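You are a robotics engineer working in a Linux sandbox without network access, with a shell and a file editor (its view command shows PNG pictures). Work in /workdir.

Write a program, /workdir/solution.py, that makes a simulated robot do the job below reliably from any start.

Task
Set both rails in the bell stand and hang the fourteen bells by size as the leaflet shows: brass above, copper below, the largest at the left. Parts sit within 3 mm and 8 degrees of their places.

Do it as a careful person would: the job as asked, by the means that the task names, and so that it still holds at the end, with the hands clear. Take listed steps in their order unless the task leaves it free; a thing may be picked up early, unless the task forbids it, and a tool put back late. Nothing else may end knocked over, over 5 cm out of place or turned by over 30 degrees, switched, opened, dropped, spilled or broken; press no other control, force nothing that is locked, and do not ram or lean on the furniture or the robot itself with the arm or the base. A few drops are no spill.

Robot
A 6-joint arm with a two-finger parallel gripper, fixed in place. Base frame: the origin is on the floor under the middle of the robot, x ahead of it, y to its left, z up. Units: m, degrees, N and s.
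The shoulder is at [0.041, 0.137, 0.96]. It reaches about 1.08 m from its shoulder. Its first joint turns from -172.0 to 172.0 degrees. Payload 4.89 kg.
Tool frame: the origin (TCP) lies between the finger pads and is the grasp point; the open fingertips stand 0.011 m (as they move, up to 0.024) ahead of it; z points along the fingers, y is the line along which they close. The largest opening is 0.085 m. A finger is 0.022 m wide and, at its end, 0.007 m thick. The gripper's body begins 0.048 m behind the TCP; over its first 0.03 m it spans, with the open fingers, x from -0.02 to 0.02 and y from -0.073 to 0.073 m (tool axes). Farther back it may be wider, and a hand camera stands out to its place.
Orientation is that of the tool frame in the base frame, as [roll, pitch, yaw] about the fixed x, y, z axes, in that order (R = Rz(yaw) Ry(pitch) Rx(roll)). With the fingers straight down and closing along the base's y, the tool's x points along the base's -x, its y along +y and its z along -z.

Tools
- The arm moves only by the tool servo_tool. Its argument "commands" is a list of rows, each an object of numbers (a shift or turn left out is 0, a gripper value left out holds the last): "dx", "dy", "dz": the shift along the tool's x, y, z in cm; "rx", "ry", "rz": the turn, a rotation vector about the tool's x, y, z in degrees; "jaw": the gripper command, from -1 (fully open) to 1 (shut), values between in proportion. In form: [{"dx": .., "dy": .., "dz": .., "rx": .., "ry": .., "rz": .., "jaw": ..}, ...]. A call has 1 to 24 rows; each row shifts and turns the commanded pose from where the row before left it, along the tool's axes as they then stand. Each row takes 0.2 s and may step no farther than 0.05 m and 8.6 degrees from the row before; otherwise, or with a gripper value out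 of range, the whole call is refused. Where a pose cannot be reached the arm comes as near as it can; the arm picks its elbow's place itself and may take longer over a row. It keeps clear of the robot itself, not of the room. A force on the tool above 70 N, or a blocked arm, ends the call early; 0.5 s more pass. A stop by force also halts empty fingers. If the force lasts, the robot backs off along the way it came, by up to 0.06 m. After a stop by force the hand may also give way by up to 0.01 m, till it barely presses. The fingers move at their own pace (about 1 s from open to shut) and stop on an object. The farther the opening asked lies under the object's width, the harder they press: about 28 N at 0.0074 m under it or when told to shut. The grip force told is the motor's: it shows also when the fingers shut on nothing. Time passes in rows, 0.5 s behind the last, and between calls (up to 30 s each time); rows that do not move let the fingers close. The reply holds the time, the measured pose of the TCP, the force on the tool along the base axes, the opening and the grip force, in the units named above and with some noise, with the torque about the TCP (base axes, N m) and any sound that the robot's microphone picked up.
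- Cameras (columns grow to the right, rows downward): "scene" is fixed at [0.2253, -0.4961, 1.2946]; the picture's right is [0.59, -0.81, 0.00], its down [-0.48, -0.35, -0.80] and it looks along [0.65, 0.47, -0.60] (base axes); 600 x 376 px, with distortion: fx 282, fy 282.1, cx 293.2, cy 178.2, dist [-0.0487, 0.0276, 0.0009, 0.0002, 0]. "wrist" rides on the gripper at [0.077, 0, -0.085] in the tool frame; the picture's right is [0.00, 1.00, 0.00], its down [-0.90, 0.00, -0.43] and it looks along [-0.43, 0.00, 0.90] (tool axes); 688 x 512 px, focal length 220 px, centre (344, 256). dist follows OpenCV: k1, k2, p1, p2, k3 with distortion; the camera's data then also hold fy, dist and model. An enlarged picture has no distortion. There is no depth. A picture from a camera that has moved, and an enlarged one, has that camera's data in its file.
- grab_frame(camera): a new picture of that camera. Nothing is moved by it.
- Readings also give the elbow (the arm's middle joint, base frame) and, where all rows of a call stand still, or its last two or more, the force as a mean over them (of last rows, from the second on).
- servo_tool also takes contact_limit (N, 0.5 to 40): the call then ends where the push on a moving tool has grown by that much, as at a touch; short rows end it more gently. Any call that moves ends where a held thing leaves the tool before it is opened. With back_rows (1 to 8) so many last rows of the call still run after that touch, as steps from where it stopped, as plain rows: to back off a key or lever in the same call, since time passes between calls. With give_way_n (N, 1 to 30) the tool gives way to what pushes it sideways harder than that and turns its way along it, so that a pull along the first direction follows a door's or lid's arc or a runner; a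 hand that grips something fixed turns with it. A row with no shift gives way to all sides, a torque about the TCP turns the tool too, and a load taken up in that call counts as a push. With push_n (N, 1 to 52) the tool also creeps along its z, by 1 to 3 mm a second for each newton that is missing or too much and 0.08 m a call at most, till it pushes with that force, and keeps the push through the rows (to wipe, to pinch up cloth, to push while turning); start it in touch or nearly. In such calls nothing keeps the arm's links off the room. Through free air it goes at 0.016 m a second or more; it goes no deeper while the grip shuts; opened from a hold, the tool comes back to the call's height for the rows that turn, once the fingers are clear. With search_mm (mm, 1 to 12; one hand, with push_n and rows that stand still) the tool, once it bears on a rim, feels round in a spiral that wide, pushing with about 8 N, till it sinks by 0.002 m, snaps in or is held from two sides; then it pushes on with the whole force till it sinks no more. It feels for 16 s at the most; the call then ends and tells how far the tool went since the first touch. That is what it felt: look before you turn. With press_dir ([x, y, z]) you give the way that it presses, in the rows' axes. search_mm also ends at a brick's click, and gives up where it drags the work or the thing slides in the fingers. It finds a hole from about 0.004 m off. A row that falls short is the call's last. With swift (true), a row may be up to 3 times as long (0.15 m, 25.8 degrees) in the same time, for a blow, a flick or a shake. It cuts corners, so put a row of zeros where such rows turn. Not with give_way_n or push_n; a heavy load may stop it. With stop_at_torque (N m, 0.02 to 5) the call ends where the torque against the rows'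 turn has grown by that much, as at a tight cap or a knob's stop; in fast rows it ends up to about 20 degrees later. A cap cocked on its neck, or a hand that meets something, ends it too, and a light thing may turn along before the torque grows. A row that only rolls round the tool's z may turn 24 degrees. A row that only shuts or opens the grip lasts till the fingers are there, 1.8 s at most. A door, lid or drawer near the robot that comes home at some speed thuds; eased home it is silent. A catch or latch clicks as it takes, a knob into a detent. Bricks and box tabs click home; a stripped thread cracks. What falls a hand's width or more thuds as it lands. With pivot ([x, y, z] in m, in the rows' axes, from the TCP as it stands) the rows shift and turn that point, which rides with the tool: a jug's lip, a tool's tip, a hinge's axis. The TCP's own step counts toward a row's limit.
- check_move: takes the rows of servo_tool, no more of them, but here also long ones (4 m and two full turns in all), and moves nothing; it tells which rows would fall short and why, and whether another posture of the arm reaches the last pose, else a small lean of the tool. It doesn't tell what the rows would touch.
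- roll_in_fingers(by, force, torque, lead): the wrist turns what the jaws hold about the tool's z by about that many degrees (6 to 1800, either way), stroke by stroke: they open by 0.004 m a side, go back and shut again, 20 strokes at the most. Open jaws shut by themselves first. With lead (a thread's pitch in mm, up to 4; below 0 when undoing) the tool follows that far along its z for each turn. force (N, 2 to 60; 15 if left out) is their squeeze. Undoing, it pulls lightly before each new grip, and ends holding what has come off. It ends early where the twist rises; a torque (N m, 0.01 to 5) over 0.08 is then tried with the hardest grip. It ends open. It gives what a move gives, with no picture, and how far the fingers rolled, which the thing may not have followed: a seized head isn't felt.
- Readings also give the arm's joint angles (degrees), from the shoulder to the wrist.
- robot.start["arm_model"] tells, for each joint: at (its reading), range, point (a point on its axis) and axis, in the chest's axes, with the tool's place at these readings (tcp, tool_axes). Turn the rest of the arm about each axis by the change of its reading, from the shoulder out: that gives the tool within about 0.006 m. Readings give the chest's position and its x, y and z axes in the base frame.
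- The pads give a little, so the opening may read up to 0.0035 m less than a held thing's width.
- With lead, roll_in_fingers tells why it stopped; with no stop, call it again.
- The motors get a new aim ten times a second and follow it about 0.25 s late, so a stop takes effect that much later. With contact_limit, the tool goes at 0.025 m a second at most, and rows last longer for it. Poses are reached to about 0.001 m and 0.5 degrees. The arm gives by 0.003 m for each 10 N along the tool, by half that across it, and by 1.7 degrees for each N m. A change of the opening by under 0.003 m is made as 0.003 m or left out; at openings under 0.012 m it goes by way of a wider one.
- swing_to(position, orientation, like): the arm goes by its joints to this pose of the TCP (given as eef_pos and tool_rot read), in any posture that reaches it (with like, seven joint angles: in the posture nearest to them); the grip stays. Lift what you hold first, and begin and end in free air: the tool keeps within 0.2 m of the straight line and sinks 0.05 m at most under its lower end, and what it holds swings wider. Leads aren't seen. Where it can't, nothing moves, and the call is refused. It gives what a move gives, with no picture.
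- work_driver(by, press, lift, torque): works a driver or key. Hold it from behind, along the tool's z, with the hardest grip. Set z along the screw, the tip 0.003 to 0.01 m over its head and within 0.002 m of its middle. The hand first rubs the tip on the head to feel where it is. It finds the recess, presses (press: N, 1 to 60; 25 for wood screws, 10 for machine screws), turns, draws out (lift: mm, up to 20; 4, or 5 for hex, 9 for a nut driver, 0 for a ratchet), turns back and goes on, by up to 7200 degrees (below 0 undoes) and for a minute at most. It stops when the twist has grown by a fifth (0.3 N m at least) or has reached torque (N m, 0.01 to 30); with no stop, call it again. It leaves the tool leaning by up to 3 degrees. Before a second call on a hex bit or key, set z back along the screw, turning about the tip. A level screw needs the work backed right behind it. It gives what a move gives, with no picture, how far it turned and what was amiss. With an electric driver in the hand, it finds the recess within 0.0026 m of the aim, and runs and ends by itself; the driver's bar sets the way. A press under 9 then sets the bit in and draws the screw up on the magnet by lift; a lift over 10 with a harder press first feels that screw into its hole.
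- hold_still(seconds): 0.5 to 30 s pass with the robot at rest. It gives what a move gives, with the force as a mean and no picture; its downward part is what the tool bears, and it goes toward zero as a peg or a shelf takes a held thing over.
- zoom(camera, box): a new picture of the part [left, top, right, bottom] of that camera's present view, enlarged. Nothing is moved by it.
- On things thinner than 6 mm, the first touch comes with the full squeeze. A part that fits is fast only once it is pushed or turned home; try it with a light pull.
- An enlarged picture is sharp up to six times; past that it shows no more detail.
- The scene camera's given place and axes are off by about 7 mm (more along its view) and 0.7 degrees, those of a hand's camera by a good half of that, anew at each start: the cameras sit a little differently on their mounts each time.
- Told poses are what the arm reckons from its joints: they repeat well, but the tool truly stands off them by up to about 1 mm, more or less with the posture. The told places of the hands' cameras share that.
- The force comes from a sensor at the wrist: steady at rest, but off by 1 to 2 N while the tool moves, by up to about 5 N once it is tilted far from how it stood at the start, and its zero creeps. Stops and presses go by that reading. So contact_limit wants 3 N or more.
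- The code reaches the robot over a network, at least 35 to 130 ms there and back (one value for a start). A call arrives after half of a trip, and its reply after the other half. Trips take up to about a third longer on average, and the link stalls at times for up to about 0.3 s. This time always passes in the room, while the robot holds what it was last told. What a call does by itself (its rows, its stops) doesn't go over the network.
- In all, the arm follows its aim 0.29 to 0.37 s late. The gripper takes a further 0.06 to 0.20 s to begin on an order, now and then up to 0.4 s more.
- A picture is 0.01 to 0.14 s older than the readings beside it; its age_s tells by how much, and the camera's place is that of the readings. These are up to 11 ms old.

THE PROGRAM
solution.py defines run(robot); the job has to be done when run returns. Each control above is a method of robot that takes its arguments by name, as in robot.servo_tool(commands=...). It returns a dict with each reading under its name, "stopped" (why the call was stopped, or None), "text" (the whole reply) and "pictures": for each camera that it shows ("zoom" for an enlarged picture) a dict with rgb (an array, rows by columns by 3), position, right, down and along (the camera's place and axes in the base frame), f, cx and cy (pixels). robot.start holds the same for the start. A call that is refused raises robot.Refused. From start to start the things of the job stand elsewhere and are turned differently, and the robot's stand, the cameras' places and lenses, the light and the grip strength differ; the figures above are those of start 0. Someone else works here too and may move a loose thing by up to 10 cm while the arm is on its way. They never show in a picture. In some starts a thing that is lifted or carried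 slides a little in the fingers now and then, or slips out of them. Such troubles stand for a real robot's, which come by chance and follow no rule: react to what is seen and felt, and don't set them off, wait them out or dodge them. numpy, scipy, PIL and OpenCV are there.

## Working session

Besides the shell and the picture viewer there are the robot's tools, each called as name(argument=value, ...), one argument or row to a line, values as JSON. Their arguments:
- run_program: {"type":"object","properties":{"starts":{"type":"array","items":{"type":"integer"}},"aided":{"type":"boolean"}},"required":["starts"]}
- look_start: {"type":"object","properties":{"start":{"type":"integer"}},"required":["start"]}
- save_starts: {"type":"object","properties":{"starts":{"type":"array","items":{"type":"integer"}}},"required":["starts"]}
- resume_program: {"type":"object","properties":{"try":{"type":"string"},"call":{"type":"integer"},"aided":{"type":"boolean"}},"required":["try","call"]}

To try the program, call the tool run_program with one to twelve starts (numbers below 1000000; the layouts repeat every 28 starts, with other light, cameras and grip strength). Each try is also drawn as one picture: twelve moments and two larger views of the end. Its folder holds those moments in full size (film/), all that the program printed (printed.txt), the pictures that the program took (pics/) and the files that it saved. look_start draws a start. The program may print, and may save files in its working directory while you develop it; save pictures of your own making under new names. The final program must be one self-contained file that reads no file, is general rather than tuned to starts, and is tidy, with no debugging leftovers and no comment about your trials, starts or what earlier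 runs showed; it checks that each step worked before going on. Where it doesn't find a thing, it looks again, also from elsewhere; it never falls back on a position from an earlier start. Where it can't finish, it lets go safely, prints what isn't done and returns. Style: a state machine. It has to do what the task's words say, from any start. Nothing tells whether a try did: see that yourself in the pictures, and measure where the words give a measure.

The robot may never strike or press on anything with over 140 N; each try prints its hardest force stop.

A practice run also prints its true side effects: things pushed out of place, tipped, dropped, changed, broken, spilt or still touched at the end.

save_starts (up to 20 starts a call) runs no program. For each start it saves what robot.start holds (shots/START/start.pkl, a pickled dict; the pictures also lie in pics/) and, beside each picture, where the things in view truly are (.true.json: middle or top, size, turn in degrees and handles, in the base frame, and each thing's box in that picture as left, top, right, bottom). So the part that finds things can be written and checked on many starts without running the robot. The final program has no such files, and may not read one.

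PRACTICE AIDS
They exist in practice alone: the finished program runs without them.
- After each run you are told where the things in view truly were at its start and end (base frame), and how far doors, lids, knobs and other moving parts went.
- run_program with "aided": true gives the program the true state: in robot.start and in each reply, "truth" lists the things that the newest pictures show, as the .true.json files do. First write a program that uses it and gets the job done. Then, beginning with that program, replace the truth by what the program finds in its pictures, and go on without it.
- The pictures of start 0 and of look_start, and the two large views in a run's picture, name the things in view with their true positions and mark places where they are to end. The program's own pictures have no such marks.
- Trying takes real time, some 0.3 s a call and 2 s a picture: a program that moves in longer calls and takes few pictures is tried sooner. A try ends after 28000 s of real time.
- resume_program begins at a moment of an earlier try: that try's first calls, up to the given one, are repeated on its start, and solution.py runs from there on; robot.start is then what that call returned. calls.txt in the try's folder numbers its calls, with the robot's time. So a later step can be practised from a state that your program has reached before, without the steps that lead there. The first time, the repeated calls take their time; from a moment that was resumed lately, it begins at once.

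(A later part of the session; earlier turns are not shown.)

```bash
cd /workdir; cat src/60_job.py
```

```text
# ------------------------------------------------------------------ knowing where things are

TABLE_HEIGHT = 0.74     # roughly; the pictures of the stand give it exactly


class Stuck(Exception):
    """A step cannot be carried out."""


class Workplace:
    """Keeps the poses of the things on the table, looks for them, and moves the arm between them."""

    WIDE = ((-48, 22), (0, -3), (48, 22))       # headings and leans of three looks
    PAIR = ((-35, 30), (35, 30))

    def __init__(self, arm):
        self.arm = arm
        self.poses = {}
        self.last_seen = {}
        self.told_apart = set()     # the bells whose size has been made sure of

    def forget(self, part):
        if part in self.poses:
            self.last_seen[part] = apply(self.poses.pop(part), part.middle)

    def room(self, without=None):
        return Room(self.arm.linkage, {part: pose for part, pose in self.poses.items() if part is not without})

    def on_table(self, x, y):
        """A point of the table top, given from the stand."""
        return apply(self.poses[STAND], (x, y, 0))

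    def go(self, *goals, hand=None):
        """Travels through the goals, round everything known. False if there is no way or the arm was stopped."""
        room, way = self.room(), [self.arm.pose]
        for goal in goals:
            leg = room.route(way[-1], goal, hand or Hand(self.arm.opening))
            if leg is None:
                return False
            way += leg
        return self.arm.move(*way[1:])

    def shoot(self, target, radius, held=()):
        """A picture that knows what may hide what; held pairs a part with its pose in the hand."""
        shot = self.arm.shoot(target, radius)
        shot.set_screens({**self.poses, **{part: shot.tool @ in_hand for part, in_hand in held}})
        return shot

    def look(self, target, radius, distance, views, subject=None):
        """Pictures of a target from the views, or from the nearest ones that the arm and a clear sight allow."""
        room, hand, shots = self.room(), Hand(self.arm.opening), []
        screens = self.room(subject).boxes
        changes = sorted(itertools.product((0, 15, -15, 30, -30), (0, 12, 24, 36, 48, -12), (1, 1.25, 1.5)),
                         key=lambda change: abs(change[0]) + abs(change[1]) + 70 * change[2])
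        if (self.arm.pose[:3, 3] - target) @ turn(EZ, bearing(target))[:, 1] < 0:
            views = views[::-1]
        for heading, lean in views:
            for swing, tilt, stretch in changes:
                tool = self.arm.viewpoint(target, distance * stretch, heading + swing + bearing(target) / 2, lean + tilt)
                eye = (tool @ self.arm.mount)[:3, 3]
                hidden = screens.hide(eye, (target + 15 * MM * unit(eye - target))[None], 2 * MM)[0]
                if not (hidden and subject) and room.gap(tool, hand) > 14 * MM and self.go(tool):
                    shots.append(self.shoot(target, radius))
                    break
        if not shots:
            raise Stuck("there is no place to look from")
        return shots

    def find_stand(self):
        """Finds the stand from above the table, and calibrates the wrist camera on it."""
        arm = self.arm
        arm.move(shifted(arm.pose, max(TABLE_HEIGHT + 0.36 - arm.pose[2, 3], 0) * EZ), opening=FULL_OPENING)
        for x, y in ((0.55, 0), (0.62, 0.15), (0.62, -0.15), (0.45, 0)):
            arm.move(frame((x, y, TABLE_HEIGHT + 0.41), tool_axes(0, 22)))
            middle = np.array([x + 0.28, y, TABLE_HEIGHT])
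            self.poses = {STAND: find_on_table(STAND, middle, (240, 240), [arm.shoot(middle, 1.0)]).pose}
            shots = []
            for side, views in ((0.2, ((-50, 20), (10, 25))), (0, ((-20, -5), (20, 35))), (-0.2, ((-10, 25), (50, 20)))):
                shots += self.look(self.on_table(0, side) + 0.09 * EZ, 0.17 if side else 0.21, 0.34, views)
            rough = find_on_table(STAND, self.on_table(0, 0), (60, 60), shots)
            pads = arm.shoot(apply(arm.pose, (0, 0, 0)), 0.045)
            stand, mount_error, offsets = calibrate(rough.pose, shots, pads, arm.linkage)
            if align(STAND, stand, shots, LEVEL).support > SURE:
                self.poses[STAND], arm.mount_error, arm.linkage.offsets = stand, mount_error, offsets
                return
        raise Stuck("the stand was not found")

    def track_stand(self, held):
        """Measures the stand from where the hand is. If it has gone from its place, backs away and finds it anew."""
        stand = self.poses[STAND]
        shots = [self.shoot(stand[:3, 3], 1.0, held)]
        fit = align(STAND, stand, shots, leeway((3, 3, 1), (0.01, 0.01, 1)), (4, 3, 1.5))
        stayed = fit.support > CLOSE + 0.04
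        if not stayed:
            for _ in range(3):
                self.arm.move(shifted(self.arm.pose, (-0.04, 0, 0.05)))
                shots.append(self.arm.shoot(stand[:3, 3], 1.0))
            rough = find_on_table(STAND, stand[:3, 3], (130, 130), shots[1:]).pose
            fit = best_fit(align(STAND, pose, shots[1:], leeway((5, 5, 0.3), (0.01, 0.01, 2)))
                           for pose in (stand, frame(rough[:3, 3], turn(EZ, bearing(rough[:3, 0])))))
        if fit.support < SURE:
            raise Stuck("the stand is not to be seen")
        for part, pose in self.poses.items():
            if (abs(apply(inverse(stand), pose[:3, 3])) < Stand.BOARD[1])[:2].all():
                self.poses[part] = fit.pose @ inverse(stand) @ pose
        return stayed

    def find_fixture(self, part, middle, half, radius, distance, views):
        """Finds a tray or the leaflet, and returns the pictures. Where it isn't seen, it looks farther round."""
        for more in (1, 1.4):
            shots = self.look(middle + 0.03 * EZ, more * radius, more * distance, views)
            fit = find_on_table(part, middle, more * np.array(half), shots)
            if fit.support > LIKELY:
                self.poses[part] = fit.pose
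                break
        return shots

    def survey(self):
        """Looks over the table behind the stand, beside it and in front of it."""
        self.find_fixture(LEAFLET, self.on_table(0.14, 0), (120, 540), 1.0, 0.5, ((-5, 40), (35, 40)))
        for tray, x, y in ((BELL_TRAYS[1], -0.11, -0.36), (BELL_TRAYS[0], -0.11, 0.36), (RAIL_TRAY, -0.19, 0)):
            middle = self.on_table(x, y)
            shots = self.find_fixture(tray, middle, (60, 60), 0.2, 0.33, self.WIDE)
            if tray is RAIL_TRAY:
                self.note_rails(middle, shots, thorough=False)
            else:
                self.note_standing_bells(blobs(shots, middle, 220), shots)

    def credit(self, part, fit):
        """A fit's support, less what speaks against it: that the part would float, be sunk in, or be mostly hidden."""
        gap = self.room(part).boxes.gap(apply(fit.pose, part.skin)).min() / MM
        return fit.support - 0.03 * (max(-gap - 2.5, 0) + np.clip(gap - 3, 0, 1)) - 0.5 * max(0.5 - fit.seen, 0)

    def note_rails(self, middle, shots, thorough):
        """Looks for the missing rails: lying square and low, and if thorough also askew, rolled over or high up."""
        sweeps = [(np.arange(-15, 16), [0], range(-30, 31, 15), 40)]
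        if thorough:
            sweeps += [(np.arange(-12, 13), [0], range(0, 360, 15), 230),
                       (np.arange(-12, 13, 1.5), np.arange(-24, 25, 1.5), range(0, 360, 15), 230),
                       (np.arange(-40, 41, 1.3), (-3, -1.5, 0, 1.5, 3), range(0, 360, 15), 55)]
        for sweep in sweeps:
            missing = [rail for rail in RAILS if rail not in self.poses]
            known = [self.poses[rail] for rail in RAILS if rail in self.poses]
            fits = find_rails(frame(middle, self.poses[STAND][:3, :3]), shots, known, *sweep) if missing else []
            self.poses.update(zip(missing, [fit.pose for fit in fits if self.credit(missing[0], fit) > PLAIN]))

    def taken(self, spot, poses):
        """Whether one of the bells at these poses is at the spot."""
        return any(np.linalg.norm((apply(pose, bell.middle) - spot) * (1, 1, 0.5)) < 0.45 * bell.size + 4 * MM
                   for bell, pose in poses if isinstance(bell, Bell))

    def note_standing_bells(self, spots, shots):
        """Gives the missing bells the spots where they stand upright, each size once."""
        missing = [bell for bell in BELLS if bell not in self.poses]
        ground, finds, favourites = self.room().boxes, [], []
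        for spot in spots[:45] if missing else ():
            if self.taken(spot, [*self.poses.items(), *favourites]):
                continue
            fits = bells_at(spot, missing, shots, fallen=False)
            for bell, fit in fits.items():
                hover = abs(ground.gap(apply(fit.pose, bell.body)).min())
                fit.support -= 0.04 * max(hover / MM - 1.2, 0)
            best = max(fits, key=lambda bell: fits[bell].support, default=None)
            if best and fits[best].support > SURE:
                finds.append(fits)
                favourites.append((best, fits[best].pose))
                if sum(bell.metal == best.metal for bell, _ in favourites) == sum(
                        bell.metal == best.metal for bell in missing):
                    break
        table = np.array([[fits[bell].support if bell in fits else 0 for bell in missing] for fits in finds])
        for row, column in zip(*linear_sum_assignment(-table)) if finds else ():
            if table[row, column] > max(SURE, table[row].max() - 0.06):
                bell = missing[column]
                turned = [finds[row][bell].pose @ frame(axes=turn(EZ, yaw)) for yaw in (0, 20, -20)]
                self.poses[bell] = best_fit(align(bell, pose, shots, UPRIGHT, (3, 2, 1.5)) for pose in turned).pose

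    def note_fallen_bell(self, bell, spots, shots):
        """Tries the spots for a bell in any attitude, and takes a close look at the likely ones."""
        for first in range(0, min(len(spots), 75), 15):
            finds = []
            for spot in spots[first:first + 15]:
                if not self.taken(spot, self.poses.items()):
                    finds += [Fit(fit.pose, self.credit(bell, fit), fit.seen)
                              for fit in bells_at(spot, [bell], shots, fallen=True).values()
                              if not self.taken(apply(fit.pose, bell.middle), self.poses.items())]
                    if finds and finds[-1].support > SURE + 0.08:
                        break
            fit = polish(bell, best_fit(finds).pose, shots, FREE) if finds else None
            if fit and self.credit(bell, fit) > SURE - 0.03:
                self.identify(bell, fit.pose)
            if bell in self.poses:
                return

    def identify(self, bell, pose):
        """Looks closely at what seems to be this bell, and notes it as the bell that it fits best."""
        try:
            shots = self.look(apply(pose, 0.7 * bell.middle), 0.065, 0.21, self.WIDE, subject=bell)
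        except Stuck:
            return
        again = bells_at(apply(pose, bell.middle), [bell], shots, fallen=True).values()
        pose = best_fit([align(bell, pose, shots, FREE), *again]).pose
        fits = {other: polish(other, pose, shots, FREE) for other in [bell] + bell.likenesses(2)
                if other not in self.poses or other not in self.told_apart}
        best = max(fits, key=lambda other: fits[other].support - 0.03 * (other in self.poses))
        others = [(other, pose) for other, pose in self.poses.items() if other is not best]
        if self.credit(best, fits[best]) > PLAIN and not self.taken(apply(fits[best].pose, best.middle), others):
            self.poses[best] = fits[best].pose
            self.told_apart.add(best)

    def refresh(self, middle, shots):
        """Forgets the loose things round the middle that the pictures no longer show where they were."""
        for part, pose in list(self.poses.items()):
            if isinstance(part, (Bell, Rail)) and np.linalg.norm((pose[:3, 3] - middle) * (1, 1, 2)) < 0.19:
                fit = align(part, pose, shots, leeway(2, 4), (3, 1.5))
                if fit.support < SURE - 0.04 and pose[2, 3] < middle[2] + 0.08:
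                    self.forget(part)
        for shot in shots:
            shot.set_screens(dict(self.poses))

    def search(self, part):
        """Looks for a part round where it was last seen, then all over the table."""
        places = [self.on_table(x, y) for x, y in ((-0.13, 0), (-0.1, 0.36), (-0.1, -0.36), (-0.14, 0.18),
                                                   (-0.14, -0.18), (0.05, 0), (-0.05, 0.52), (-0.05, -0.52))]
        home = places[1 + METALS.index(part.metal) if isinstance(part, Bell) else 0] - 0.03 * EX
        start = np.r_[self.last_seen.get(part, home)[:2], home[2]]
        first = start if isinstance(part, Bell) else np.r_[min(start[0], places[0][0] + 0.07), start[1:]]
        for middle in [first] + sorted(places, key=lambda place: np.linalg.norm(place - start)):
            with suppress(Stuck):
                self.search_round(middle, part, start)
            if part in self.poses:
                return True
        return False

    def search_round(self, middle, part, likeliest):
        if isinstance(part, Rail):
            shots = self.look(middle + 0.06 * EZ, 0.25, 0.38, self.WIDE)
            self.refresh(middle, shots)
            self.note_rails(middle, shots, thorough=True)
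            return
        shots = self.look(middle + 0.03 * EZ, 0.2, 0.33, self.WIDE)
        self.refresh(middle, shots)
        spots = blobs(shots, middle, 200)
        ranks = [rank + np.linalg.norm(spot - likeliest) / (4 * MM) for rank, spot in enumerate(spots)]
        spots = [spots[index] for index in np.argsort(ranks)]
        self.note_standing_bells(spots, shots)
        if part not in self.poses:
            self.note_fallen_bell(part, spots, shots)

    def confirm(self, part):
        """Takes a last look at a part that is about to be grasped. False if it is gone, or may be another one."""
        pose, is_bell = self.poses[part], isinstance(part, Bell)
        self.forget(part)
        shots = [self.shoot(apply(pose, 0.6 * part.middle), 0.045 if is_bell else 0.14)]
        freedom = leeway((1.5, 1.5, 0.5), (1, 1, 6)) if is_bell else leeway((1, 0.5, 0.5), 0.5)
        fit = align(part, pose, shots, freedom, FINE)
        if fit.support < SURE:
            return False
        if is_bell and part not in self.told_apart:
            rival = best_fit(align(other, pose @ frame((other.drop - part.drop) * EZ), shots, freedom, FINE)
                             for other in part.likenesses(1))
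            if fit.support < max(rival.support + 0.01, PLAIN):
                self.identify(part, fit.pose)
                return False
            self.told_apart.add(part)
        self.poses[part] = fit.pose
        return True

    def measure_rail(self, rail, shots):
        """The pose of a rail in its seat, measured against the stand in the same pictures; None if it is gone."""
< truncated lines 272-309 >
        return inverse(shot.tool) @ fit.pose if fit.support > CLOSE else None


# ------------------------------------------------------------------ the job

class State(Enum):
    SURVEY = auto()     # find the stand, the trays, the rails and the bells
    CHOOSE = auto()     # take the next place that is not filled yet
    SEARCH = auto()     # look for a part that is not where it was
    PICK = auto()       # grasp the part and lift it
    CARRY = auto()      # bring it before its place
    SEAT = auto()       # lower a rail into its posts
    HANG = auto()       # thread a bell on its hook
    RELEASE = auto()    # let the part go in its place
    SET_DOWN = auto()   # put the part on a tray, to take it anew
    CHECK = auto()      # measure the part in its place
    REVIEW = auto()     # look over the whole stand
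    DONE = auto()


class Job:
    """The state machine. Each state is a method that returns the next state."""

    TRIES = 14      # for each place

    def __init__(self, robot):
        self.arm = Arm(robot)
        self.world = Workplace(self.arm)
        self.places = [*SEATS.values(), *HOOKS.values()]
        self.filled, self.tries, self.failed_grasps = set(), Counter(), []
        self.place = self.part = None
        self.grasp = self.width = self.in_hand = self.lay = None

    @property
    def poses(self):
        return self.world.poses

    def planner(self):
        return Planner(self.arm.linkage, self.poses, self.part, self.place)

    def loaded_hand(self):
        return Hand(self.arm.opening, self.part, self.in_hand)

    def run(self):
        state = State.SURVEY
        while state is not State.DONE:
            try:
                state = getattr(self, state.name.lower())()
            except (Stuck, self.arm.robot.Refused) as trouble:
                print(f"{state.name}: {trouble}")
                state = self.recover(state)
        self.finish()

    def recover(self, state):
        if state in (State.SURVEY, State.REVIEW):
            return State.DONE
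        self.tries[self.place] += 1
        if self.arm.holding:
            return self.lower_and_let_go(self.arm.pose[2, 3] - TABLE_HEIGHT) if state is State.SET_DOWN else State.SET_DOWN
        return State.CHOOSE

    def survey(self):
        self.world.find_stand()
        self.world.survey()
        return State.CHOOSE

    def choose(self):
        waiting = [place for place in self.places if place not in self.filled and self.tries[place] < self.TRIES]
        seats = [place for place in waiting if isinstance(place, Seat)]
        hooks = [place for place in waiting if isinstance(place, Hook) and place.seat in self.filled]
        if seats:
            self.place = seats[0]
            seated = [seat.occupant(self.poses) for seat in SEATS.values() if seat in self.filled]
            self.part = min((rail for rail in RAILS if rail not in seated), key=self.rail_order)
        elif hooks:
            self.place = min(hooks, key=lambda hook: self.tries[hook] // 5)
            self.part = self.place.bell
        else:
            return State.REVIEW
        self.tries.update((self.place, self.part))
        return State.PICK if self.part in self.poses else State.SEARCH

    def rail_order(self, rail):
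        """The rail in work goes first, then one that lies low: the other may have to be taken by its hooks."""
        if rail is self.part or rail not in self.poses:
            return self.tries[rail] // 5, 0
        return self.tries[rail] // 5, apply(self.poses[rail], Rail.HOOK[2])[2] - 0.02 * self.poses[rail][0, 3]

    def search(self):
        part, world = self.part, self.world
        place = self.place.pose(self.poses)
        if np.linalg.norm(world.last_seen.get(part, np.inf) - apply(place, part.middle)) < 30 * MM:
            if self.measure_in_place(self.place, part):
                self.filled.add(self.place)
                return State.CHOOSE
        if part not in self.poses and not world.search(part):
            self.tries[self.place] += self.TRIES // 2
            raise Stuck(f"{part.name} was not found")
        return State.PICK

    def holding(self):
        """Whether the fingers still hold the part as wide as they took it."""
        return self.arm.holding and self.arm.opening > 0.6 * self.width

    def lost(self):
        """The part has left the fingers."""
        self.world.last_seen[self.part] = apply(self.arm.pose @ self.in_hand, self.part.middle)
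        self.open_and_back_off()
        return State.CHOOSE

    def open_and_back_off(self):
        self.arm.grip(max(self.width + LET_GO, 14 * MM))
        self.arm.move(self.arm.pose @ frame(-40 * MM * EZ), stride=10 * MM)

    def pick(self):
        arm, part, planner = self.arm, self.part, self.planner()
        for grasp in itertools.islice(planner.grasps(self.failed_grasps), 30):
            hand, tool = Hand(grasp.opening), self.poses[part] @ grasp.pose
            before = tool @ frame(-(45 if isinstance(part, Bell) else 35) * MM * EZ)
            if planner.room.free([tool, before], hand, 1 * MM) and self.reach(before, grasp.opening):
                break
        else:
            self.world.forget(part)
            raise Stuck(f"there is no way to grasp {part.name}")
        if not self.world.confirm(part):
            return State.CHOOSE
        pose = self.poses[part]
        tool = pose @ grasp.pose
        self.world.forget(part)
        arm.move(tool @ frame(-28 * MM * EZ), tool, stride=5 * MM, touch=6, rest=0)
        if within(arm.pose, tool, 2.5, 3):
            arm.grip(0)
        self.grasp, self.width, self.lay = grasp, arm.opening, pose[:3, :3]
        self.in_hand = inverse(arm.pose) @ pose
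        if not arm.holding or abs(self.width - grasp.width) > (1.8 * MM if grasp.final else 0.5 * grasp.width):
            self.failed_grasps.append(tool)
            arm.grip(grasp.opening)
            arm.move(before, stride=15 * MM)
            return State.CHOOSE
        return self.lift(pose, before)

    def reach(self, goal, opening):
        """Travels to a pose with the fingers set to an opening."""
        way = self.world.room().route(self.arm.pose, goal, Hand(min(opening, self.arm.opening)))
        if way is None:
            return False
        if opening < self.arm.opening - 2 * MM:
            self.arm.grip(opening)
        if not self.arm.move(*way):
            raise Stuck("the arm met something on its way")
        if opening > self.arm.opening + 2 * MM:
            self.arm.grip(opening)
        return True

    def lift(self, pose, before):
        """Takes the grasped part out of where it was: off a hook, straight up, or back the way the hand came."""
        arm, room, hand = self.arm, self.world.room(), self.loaded_hand()
        tool = arm.pose
        hooks = [hook.way_in(self.poses) for hook in HOOKS.values() if hook.seat in self.filled]
        on_hook = next((way for way in hooks if within(way[-1], pose, 20, 180)), None)
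        if on_hook:
            way = [shifted(tool, step[:3, 3] - pose[:3, 3]) for step in on_hook[-2::-1]]
            free = arm.move(*way, stride=4 * MM, touch=4, rest=0)
        else:
            ends = [shifted(tool, 35 * MM * EZ), shifted(before, 12 * MM * EZ)]
            end = max(ends, key=lambda end: min(room.gap(end, hand), 8 * MM))
            free = arm.move(shifted(tool, 6 * MM * EZ), end, stride=5 * MM, touch=10, rest=0)
        if not free and self.holding():
            self.failed_grasps.append(tool)
        return State.CARRY if free and arm.holding else self.lost()

    def carry(self):
        """Brings the part before its place. A bell goes low and in front of the stand, not over it."""
        way = self.way_to_place() if self.grasp.final and self.holding() else None
        arrived = False
        if way and isinstance(self.part, Bell) and not within(self.arm.pose, way[0], 100, 180):
            ring = apply(inverse(self.poses[STAND]), (way[0] @ self.in_hand)[:3, 3])
            front = shifted(way[0], self.poses[STAND][:3, :3] @ ((-0.17, 0, self.part.drop + 0.034) - ring * (1, 0, 1)))
            if self.world.room().gap(front, self.loaded_hand()) > 12 * MM:
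                arrived = self.world.go(front, way[0], hand=self.loaded_hand())
        if way and not arrived and self.holding():
            arrived = self.world.go(way[0], hand=self.loaded_hand())
        if not self.arm.holding:
            return self.lost()
        if not arrived or not self.holding():
            return State.SET_DOWN
        if not self.world.track_stand([(self.part, self.in_hand)]):
            way = self.way_to_place()
            if not (way and self.world.go(way[0], hand=self.loaded_hand())):
                return State.SET_DOWN
        return State.SEAT if isinstance(self.part, Rail) else State.HANG

    def way_to_place(self):
        return self.planner().way_to_place(self.in_hand, self.grasp.width, 0)

    def measured_way(self):
        """The way to the place for the part as it now sits in the fingers; None if there is none."""
        in_hand = self.world.in_hand(self.part, self.in_hand)
        if in_hand is None:
            return None
        self.in_hand = in_hand
        return self.way_to_place()

    def seat(self):
        """Lowers the rail into the posts, giving way to what it feels from the side."""
        arm = self.arm
        for aside in np.array([(0, 0, 0), (0, 2.5, 0), (0, -2.5, 0), (2.5, 0, 0), (-2.5, 0, 0)]) * MM:
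            way = self.measured_way()
            if way is None:
                break
            above, seated = (shifted(pose, aside) for pose in way)
            arm.move(above, stride=10 * MM, rest=3)
            weight = arm.force
            for _ in range(5):
                arm.move(shifted(arm.pose, (seated[2, 3] - 1 * MM - arm.pose[2, 3]) * EZ), stride=2.5 * MM, touch=5)
                if not arm.holding or arm.pose[2, 3] < seated[2, 3] + 3 * MM:
                    break
                push = (arm.feel() - weight) * (1, 1, 0)
                if np.linalg.norm(push) > 0.8:
                    arm.move(shifted(arm.pose, 0.6 * MM * unit(push) + 1 * MM * EZ))
            if not arm.holding:
                break
            if arm.pose[2, 3] < seated[2, 3] + 12 * MM:
                return State.RELEASE
            arm.move(above, stride=5 * MM, touch=20)
        return State.SET_DOWN

    def hang(self):
        """Threads the ring on the hook and lowers it into the bend; where it meets something it backs out."""
        arm = self.arm
        for _ in range(3):
            way = self.measured_way()
            if way is None:
                break
            if arm.move(*way[:-1], stride=4 * MM, touch=3.5, rest=0) and self.holding():
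                again = self.measured_way() or way
                arm.move(again[-2], again[-1], stride=2 * MM, touch=3.5)
                if within(arm.pose, again[-1], 4, 4):
                    return State.RELEASE
            if not self.holding():
                return self.lost()
            passed = [pose for pose in way[:-1] if (arm.pose - pose)[0, 3] > -1 * MM]
            if not arm.move(*passed[::-1], way[0], stride=4 * MM, touch=7, rest=0):
                return self.lost()
        return State.SET_DOWN

    def release(self):
        self.open_and_back_off()
        return State.CHECK

    def set_down(self):
        """Brings the part over a free spot of a tray, corrects for any slip on the way, and lowers it."""
        arm = self.arm
        for _ in range(2):
            if not arm.holding:
                return self.lost()
            in_hand = self.world.in_hand(self.part, self.in_hand)
            self.in_hand = self.in_hand if in_hand is None else in_hand
            planner = self.planner()
            for lay in (self.lay, (arm.pose @ self.in_hand)[:3, :3]):
                _, tool = planner.rest(self.in_hand, arm.opening + LET_GO, lay)
                if tool is not None and (self.world.go(shifted(tool, 20 * MM * EZ), hand=self.loaded_hand())
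                                         or not arm.holding):
                    break
            else:
                raise Stuck(f"there is no free spot to set {self.part.name} down")
        return self.lower_and_let_go(40 * MM) if arm.holding else self.lost()

    def lower_and_let_go(self, depth):
        self.arm.move(shifted(self.arm.pose, -depth * EZ), stride=2.5 * MM, touch=4)
        pose = self.arm.pose @ self.in_hand
        self.world.last_seen[self.part] = apply(pose, self.part.middle)
        self.open_and_back_off()
        if isinstance(self.part, Bell):
            self.world.identify(self.part, pose)
        return State.CHOOSE

    def check(self):
        if self.measure_in_place(self.place, self.part):
            self.filled.add(self.place)
        return State.CHOOSE

    def measure_in_place(self, place, part, **limits):
        """Takes a close look at a place. True if the part sits there; its pose is kept if it is seen at all."""
        world = self.world
        self.poses[part] = place.pose(self.poses)
        if isinstance(part, Rail):
            shots = world.look(self.poses[part][:3, 3], 0.17, 0.26, ((-40, 25), (0, 15), (40, 25)))
            pose = world.measure_rail(part, shots)
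        else:
            shots = world.look(apply(self.poses[part], 0.4 * part.middle), 0.075, 0.19, world.PAIR, part)
            pose = world.measure_bell(part, shots)
        return pose is not None and place.holds(pose, self.poses, **limits)

    def review(self):
        """Looks over all hung bells once more, and takes up again any that has been disturbed."""
        limits, disturbed = {"mm": 2.6, "degrees": 6.5}, False
        for group in (BELLS[0:4], BELLS[4:7], BELLS[11:14], BELLS[7:11]):
            hung = [bell for bell in group if HOOKS[bell] in self.filled]
            if hung:
                middle = np.mean([apply(self.poses[bell], 0.5 * bell.middle) for bell in hung], axis=0)
                shots = self.world.look(middle, 0.1, 0.22, self.world.PAIR)
            for bell in hung:
                hook, pose = HOOKS[bell], self.world.measure_bell(bell, shots)
                fine = pose is not None and hook.holds(pose, self.poses, **limits)
                if not fine and not self.measure_in_place(hook, bell, **limits):
                    self.filled.discard(hook)
                    disturbed = True
        return State.CHOOSE if disturbed else State.DONE

    def finish(self):
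        """Takes the hand clear, and tells what is left undone."""
        if STAND in self.poses:
            self.world.go(frame(self.world.on_table(-0.26, 0) + 0.33 * EZ, tool_axes(0, 35)))
        undone = [place.name for place in self.places if place not in self.filled]
        print("Not done: " + ", ".join(undone) if undone else "Both rails are set and all fourteen bells hang.")


def run(robot):
    Job(robot).run()
```

```bash
cd /workdir; sed -n 268,312p src/60_job.py; cat src/50_planning.py
```

```text
        return True

    def measure_rail(self, rail, shots):
        """The pose of a rail in its seat, measured against the stand in the same pictures; None if it is gone."""
        fit = polish(rail, self.poses[rail], shots, FREE)
        stand = align(STAND, self.poses[STAND], shots, leeway(2, 0.3), (3, 1.5))
        if fit.support < SURE:
            self.forget(rail)
            return None
        self.poses[rail] = self.poses[STAND] @ inverse(stand.pose) @ fit.pose
        return self.poses[rail]

    def measure_bell(self, bell, shots):
        """The pose of a bell on its hook, measured against the rail in the same pictures; None if it is gone."""
        rail, bend = HOOKS[bell].seat.occupant(self.poses), Rail.HOOKS[bell.rank, 1]
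        seen = align(rail, self.poses[rail], shots, leeway(1.5, (0.1, 0.5, 0.1)), (3, 2, 1.2)).pose
        freedom = leeway(6, (3, 3, 20))
        fit = polish(bell, self.poses[bell], shots, freedom)
        if fit.support < CLOSE + 0.08:
            poses = [self.poses[bell] @ frame(axes=turn(EZ, yaw)) for yaw in range(-60, 61, 15)]
            guesses = best_guesses(bell, poses, shots, grid((-16, 20), (-4, 4), (-2, 8), 2), 2)
            fit = best_fit([fit] + [polish(bell, guess, shots, freedom) for _, guess in guesses[:2]])
        if fit.support < CLOSE:
            self.forget(bell)
            return None
        self.poses[bell] = fit.pose
        return shifted(fit.pose, apply(self.poses[rail], bend) - apply(seen, bend))

    def in_hand(self, part, expected):
        """The pose of the held part in the tool frame; None if the picture doesn't show it."""
        target = apply(self.arm.pose @ expected, 0.6 * part.middle)
        shot = self.shoot(target, 0.05 if isinstance(part, Bell) else 0.2)
        pose = shot.tool @ expected
        freedom = leeway((1, 1, 4), 5)
        fit = align(part, pose, [shot], freedom, FINE)
        if fit.support < SURE + 0.1:
            turns = [Rotation.from_rotvec(spin / MM, degrees=True).as_matrix()
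                     for spin in (around((8, 24, 8), 8) if isinstance(part, Bell) else around((3, 12, 3), 1.5))]
            poses = [frame(pose[:3, 3], shot.tool[:3, :3] @ axes @ expected[:3, :3]) for axes in turns]
            guesses = best_guesses(part, poses, [shot], grid((-3, 3), (-3, 3), (-9, 3), 1.5), 1.2, 120)
            fit = best_fit([fit] + [align(part, guess, [shot], leeway((2, 2, 5), 10), (2.5, 1.5, 1), prior=pose)
                                    for _, guess in guesses[:5]])
        return inverse(shot.tool) @ fit.pose if fit.support > CLOSE else None




# ------------------------------------------------------------------ planning

AMPLE = 30 * MM     # gaps are not measured beyond this
LET_GO = 5.5 * MM   # how far the fingers open to let a part go


class Hand:
    """The room that the hand takes at some opening, with what it holds."""

    def __init__(self, opening, part=None, in_hand=None):
        boxes = hand_boxes(opening)
        groups, points = [(np.eye(4), boxes)], [box_corners(boxes)]
        if part:
            groups.append((in_hand, np.array([[part.skin.min(0), part.skin.max(0)]])))
            points.append(apply(in_hand, part.skin[::3]))
        self.boxes, self.points, self.loaded = Boxes(*groups), np.concatenate(points), part is not None
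        self.low, self.high = self.points.min(0) - AMPLE, self.points.max(0) + AMPLE

    def gap(self, points):
        """The least gap to points that are given in the tool frame."""
        for axis in range(3):
            points = points[(points[:, axis] > self.low[axis]) & (points[:, axis] < self.high[axis])]
        return self.boxes.gap(points).min(initial=AMPLE)


empty_hand = lru_cache(maxsize=500)(Hand)


class Room:
    """The free space between the table and the parts at their poses."""

    LINK_RADIUS = 58 * MM

    def __init__(self, linkage, poses):
        self.linkage, self.table = linkage, poses[STAND][2, 3]
        self.brink = poses[STAND][0, 3] - 0.21      # nothing is carried nearer to the table's edge than this
        top = box((-330, 800), (-900, 900), (-700, 0))
        self.boxes = Boxes((poses[STAND], top[None]), *[(pose, part.solids) for part, pose in poses.items()])
        self.points = np.concatenate([apply(pose, part.skin) for part, pose in poses.items()])

    def gap(self, tool, hand):
        """The least gap round hand and arm; below zero also where the arm does not reach."""
        joints = self.linkage.joints(tool)
        if not self.linkage.allows(tool, joints):
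            return -1.0
        links = along_lines(np.stack([joints[:4], joints[1:5]], 1), 30 * MM)[0]
        return min(hand.gap(apply(inverse(tool), self.points)), self.boxes.gap(apply(tool, hand.points)).min(),
                   self.boxes.gap(links).min() - self.LINK_RADIUS)

    def free(self, way, hand, margin, stride=12 * MM):
        return all(self.gap(pose, hand) > margin
                   for start, end in zip(way, way[1:]) for pose in between(start, end, stride, 5))

    def way_up(self, tool, hand, height):
        """Poses that lead from the tool's up to a height: straight, or after backing out from under something."""
        margin = min(self.gap(tool, hand) - 1.5 * MM, 6 * MM)
        for back, way in itertools.product((0, 0.03, 0.06, 0.1, 0.15), (-tool[:3, 2], -EX)):
            out = shifted(tool, back * way)
            top = shifted(out, max(height - out[2, 3], 0) * EZ)
            if self.gap(top, hand) > margin and self.free([tool, out, top], hand, margin):
                return [tool, out, top]
        return None

    def route(self, start, goal, hand):
        """A low, free way between two poses, without the first; None if there is none."""
        if self.gap(goal, hand) <= 0:
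            return None
        margin = min(12 * MM, self.gap(start, hand) - 1.5 * MM, self.gap(goal, hand) - 1.5 * MM)
        if (margin > 8 * MM or within(start, goal, 60, 20)) and self.free([start, goal], hand, margin):
            return [goal]
        lowest = max(start[2, 3], goal[2, 3])
        for height in lowest + np.array([0, 0.02, 0.04, 0.07, 0.1, 0.14, 0.19, 0.25]):
            up, down = self.way_up(start, hand, height), self.way_up(goal, hand, height)
            for detour in self.detours(up[-1], down[-1]) if up and down else ():
                if hand.loaded and any(pose[0, 3] < min(self.brink, start[0, 3], goal[0, 3]) for pose in detour):
                    continue
                if self.free([up[-1], *detour, down[-1]], hand, 10 * MM, 20 * MM):
                    way = up + detour + down[::-1]
                    return [pose for last, pose in zip(way, way[1:]) if not within(pose, last, 0.1, 0.1)]
        return None

    def detours(self, start, end):
        """Ways between two poses: straight, nearer to the robot, and with the wrist turning the long way."""
        middle = frame((start[:3, 3] + end[:3, 3]) / 2, tool_axes(bearing(start[:3, 3] + end[:3, 3]), 20))
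        yield []
        yield [middle]
        for back in (0, 0.04, 0.09, 0.15):
            x = min(start[0, 3], end[0, 3]) - back
            first, second, third = (shifted(pose, (x - pose[0, 3]) * EX) for pose in (start, middle, end))
            yield [first, third]
            yield [first, second, third]


class Seat:
    """The place of a rail, in the two posts for one metal."""

    def __init__(self, metal):
        self.metal = metal
        self.name = f"the rail for the {metal} bells"

    def pose(self, poses):
        return poses[STAND] @ STAND.seat(self.metal)

    def way_in(self, poses):
        """The poses that lead the part from free air to its place."""
        return [shifted(self.pose(poses), lift * MM * EZ) for lift in (Stand.SLOT_DEPTH + 12, 0)]

    def occupant(self, poses):
        """The rail that sits here, if any."""
        return next((rail for rail in RAILS if rail in poses and self.holds(poses[rail], poses)), None)

    def holds(self, pose, poses):
        ends = Rail.BAR * EY
        off = apply(pose, ends) - apply(self.pose(poses), ends)
        return np.linalg.norm(off, axis=1).max() < 3 * MM and within(pose, self.pose(poses), 2.5, 6)


class Hook:
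    """The place of a bell, on a hook of its rail."""

    HUNG = np.array([0.7, 0, -5.8]) * MM        # the middle of a resting ring from the hook's bend

    def __init__(self, bell):
        self.bell, self.name, self.seat = bell, bell.name, SEATS[bell.metal]

    def pose(self, poses):
        rail = poses[self.seat.occupant(poses)]
        return frame(apply(rail, Rail.HOOKS[self.bell.rank, 1]), poses[STAND][:3, :3]) @ frame(self.HUNG)

    def way_in(self, poses):
        """The ring goes along the wire without touching it; the largest bell keeps away from the post."""
        tip = (Rail.HOOK[2] - Rail.HOOK[1] - self.HUNG) / MM - (0, 0, 0.5)
        aside = np.array([0, -2.2 if self.bell.rank == 0 else 0, 0])
        steps = [tip + aside + (-40, 0, 2), tip + aside + (-5, 0, 0), tip + aside + (0, 0, -1),
                 aside + (0, 0, 5), aside / 3 + (-0.3, 0, 0)]
        return [self.pose(poses) @ frame(step * MM) for step in steps]

    def holds(self, pose, poses, mm=2.0, degrees=5.0):
        return within(facing(pose, self.pose(poses)), self.pose(poses), mm, degrees)


def facing(pose, other):
    """A bell's pose or the same turned half round, whichever is more like the other pose."""
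    return pose if pose[:3, 0] @ other[:3, 0] > 0 else pose @ HALF_TURN


HALF_TURN = frame(axes=turn(EZ, 180))
SEATS = {metal: Seat(metal) for metal in reversed(METALS)}
HOOKS = {bell: Hook(bell) for bell in BELLS}


class Planner:
    """Chooses how to take a part, and where to bring it."""

    DETOUR = 10     # the cost of having to set the part down and take it anew

    def __init__(self, linkage, poses, part, place):
        self.poses, self.part, self.place = poses, part, place
        self.room = Room(linkage, {other: pose for other, pose in poses.items() if other is not part})

    def way_to_place(self, in_hand, width, margin):
        """The tool poses that bring the part to its place; None if the hand doesn't get there."""
        way = [pose @ inverse(in_hand) for pose in self.place.way_in(self.poses)]
        if isinstance(self.part, Bell) and way[0][0, 0] > 0:
            way = [pose @ in_hand @ HALF_TURN @ inverse(in_hand) for pose in way]
        hand = empty_hand(width + LET_GO)
        return way if all(self.room.gap(pose, hand) > margin for pose in way[::-1]) else None

    @cached_property
    def spots(self):
        """Points to set the part down on; roomy ones near its place come first."""
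        if isinstance(self.part, Rail):
            return apply(self.poses[RAIL_TRAY], np.array([(x, 0, 18) for x in (15, 40, -10, -25)]) * MM)
        spots = np.concatenate([apply(pose, tray.spots) for tray, pose in self.poses.items()
                                if isinstance(tray, Tray)])
        raised = self.room.points[self.room.points[:, 2] > self.room.table + 11.5 * MM]
        roomy = np.array([np.hypot(*(raised - spot).T[:2]).min(initial=0.09) for spot in spots])
        far = np.maximum(np.hypot(*(spots - self.room.linkage.base).T[:2]) - 0.76, 0)
        costs = far / 2 - roomy + np.linalg.norm(spots - self.place.pose(self.poses)[:3, 3], axis=1) / 10
        spots, chosen = spots[[i for i in np.argsort(costs) if roomy[i] > 0.8 * self.part.size + 5 * MM]], []
        while len(spots) and len(chosen) < 4:
            chosen.append(spots[0])
            spots = spots[np.linalg.norm(spots - spots[0], axis=1) > 0.09]
        return chosen

    def rests(self, in_hand, lay):
        """Attitudes to set the part down in, with their costs.

        A bell that is not tilted much rights itself; one that has to lie is laid with its ring toward the robot.
        """
        if isinstance(self.part, Rail):
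            return [(cost, self.poses[STAND][:3, :3] @ turn(EY, roll))
                    for cost, roll in ((0, 0), (2, 15), (2, -15), (3, 30), (3, -30), (5, -50), (10, 90), (11, 105), (12, 118))]
        yaws = range(-150, 181, 30)
        return ([(abs(tilt) / 8, turn(EZ, yaw) @ turn(in_hand[1, :3], tilt))
                 for tilt in (0, 12, -12, 24, -24) for yaw in yaws] +
                [(7 + abs(yaw) / 30, turn(EZ, 180 + yaw - bearing(lay[:, 2])) @ lay) for yaw in yaws])

    def rest(self, in_hand, opening, lay):
        """The cost and the tool pose of the best way to set the part down; lay is an attitude it may lie in."""
        options, hand = [], Hand(opening, self.part, in_hand)
        for cost, axes in self.rests(in_hand, lay):
            tool = frame(-axes @ self.part.middle, axes) @ inverse(in_hand)
            if tool[2, 2] < -0.42:
                lowest = apply(tool, hand.points)[:, 2].min()
                options.append((cost + (1 - tool[1, 1]) / 4, shifted(tool, (0.5 * MM - lowest) * EZ)))
        for (cost, tool), spot in itertools.product(sorted(options, key=lambda option: option[0]), self.spots):
            tool = shifted(tool, spot)
            if self.room.gap(tool, empty_hand(opening)) > 0 and self.room.gap(shifted(tool, 0.02 * EZ), hand) > 6 * MM:
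                return cost, tool
        return np.inf, None

    def grasps(self, failed):
        """The grasps that can be made, the best first. Tool poses like the failed ones count as worse."""
        pose = self.poses[self.part]

        def to_take(grasp):
            tool = pose @ grasp.pose
            gap = self.room.gap(tool, empty_hand(grasp.opening)) if tool[2, 2] < -0.2 else 0
            if gap < 0.5 * MM or not self.fits_round(grasp):
                return np.inf
            tight, slanted = max(4 - gap / MM, 0) / 2, 2 * (1 + tool[2, 2])
            return tight + slanted + 8 * sum(within(tool, other, 8, 25) for other in failed)

        def to_bring(grasp):
            in_hand = inverse(grasp.pose)
            if grasp.final and self.way_to_place(in_hand, grasp.width, 1.5 * MM):
                return 0
            return self.DETOUR * grasp.final + self.rest(in_hand, grasp.width + LET_GO, pose[:3, :3])[0]

        grasps, stages = self.part.grasps, (to_take, to_bring)
        queue = sorted((grasp.cost + self.DETOUR * (not grasp.final), index, 0) for index, grasp in enumerate(grasps))
        while queue and queue[0][0] < np.inf:
            cost, index, stage = heapq.heappop(queue)
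            if stage == len(stages):
                yield grasps[index]
            else:
                heapq.heappush(queue, (cost + stages[stage](grasps[index]), index, stage + 1))

    def fits_round(self, grasp):
        """Whether the hand, open and shut, meets the part only where it is meant to."""
        skin = apply(inverse(grasp.pose), self.part.skin)
        return (empty_hand(grasp.opening).gap(skin) > 1.5 * MM
                and empty_hand(grasp.width + 2.5 * MM).gap(skin) > 1 * MM)
```

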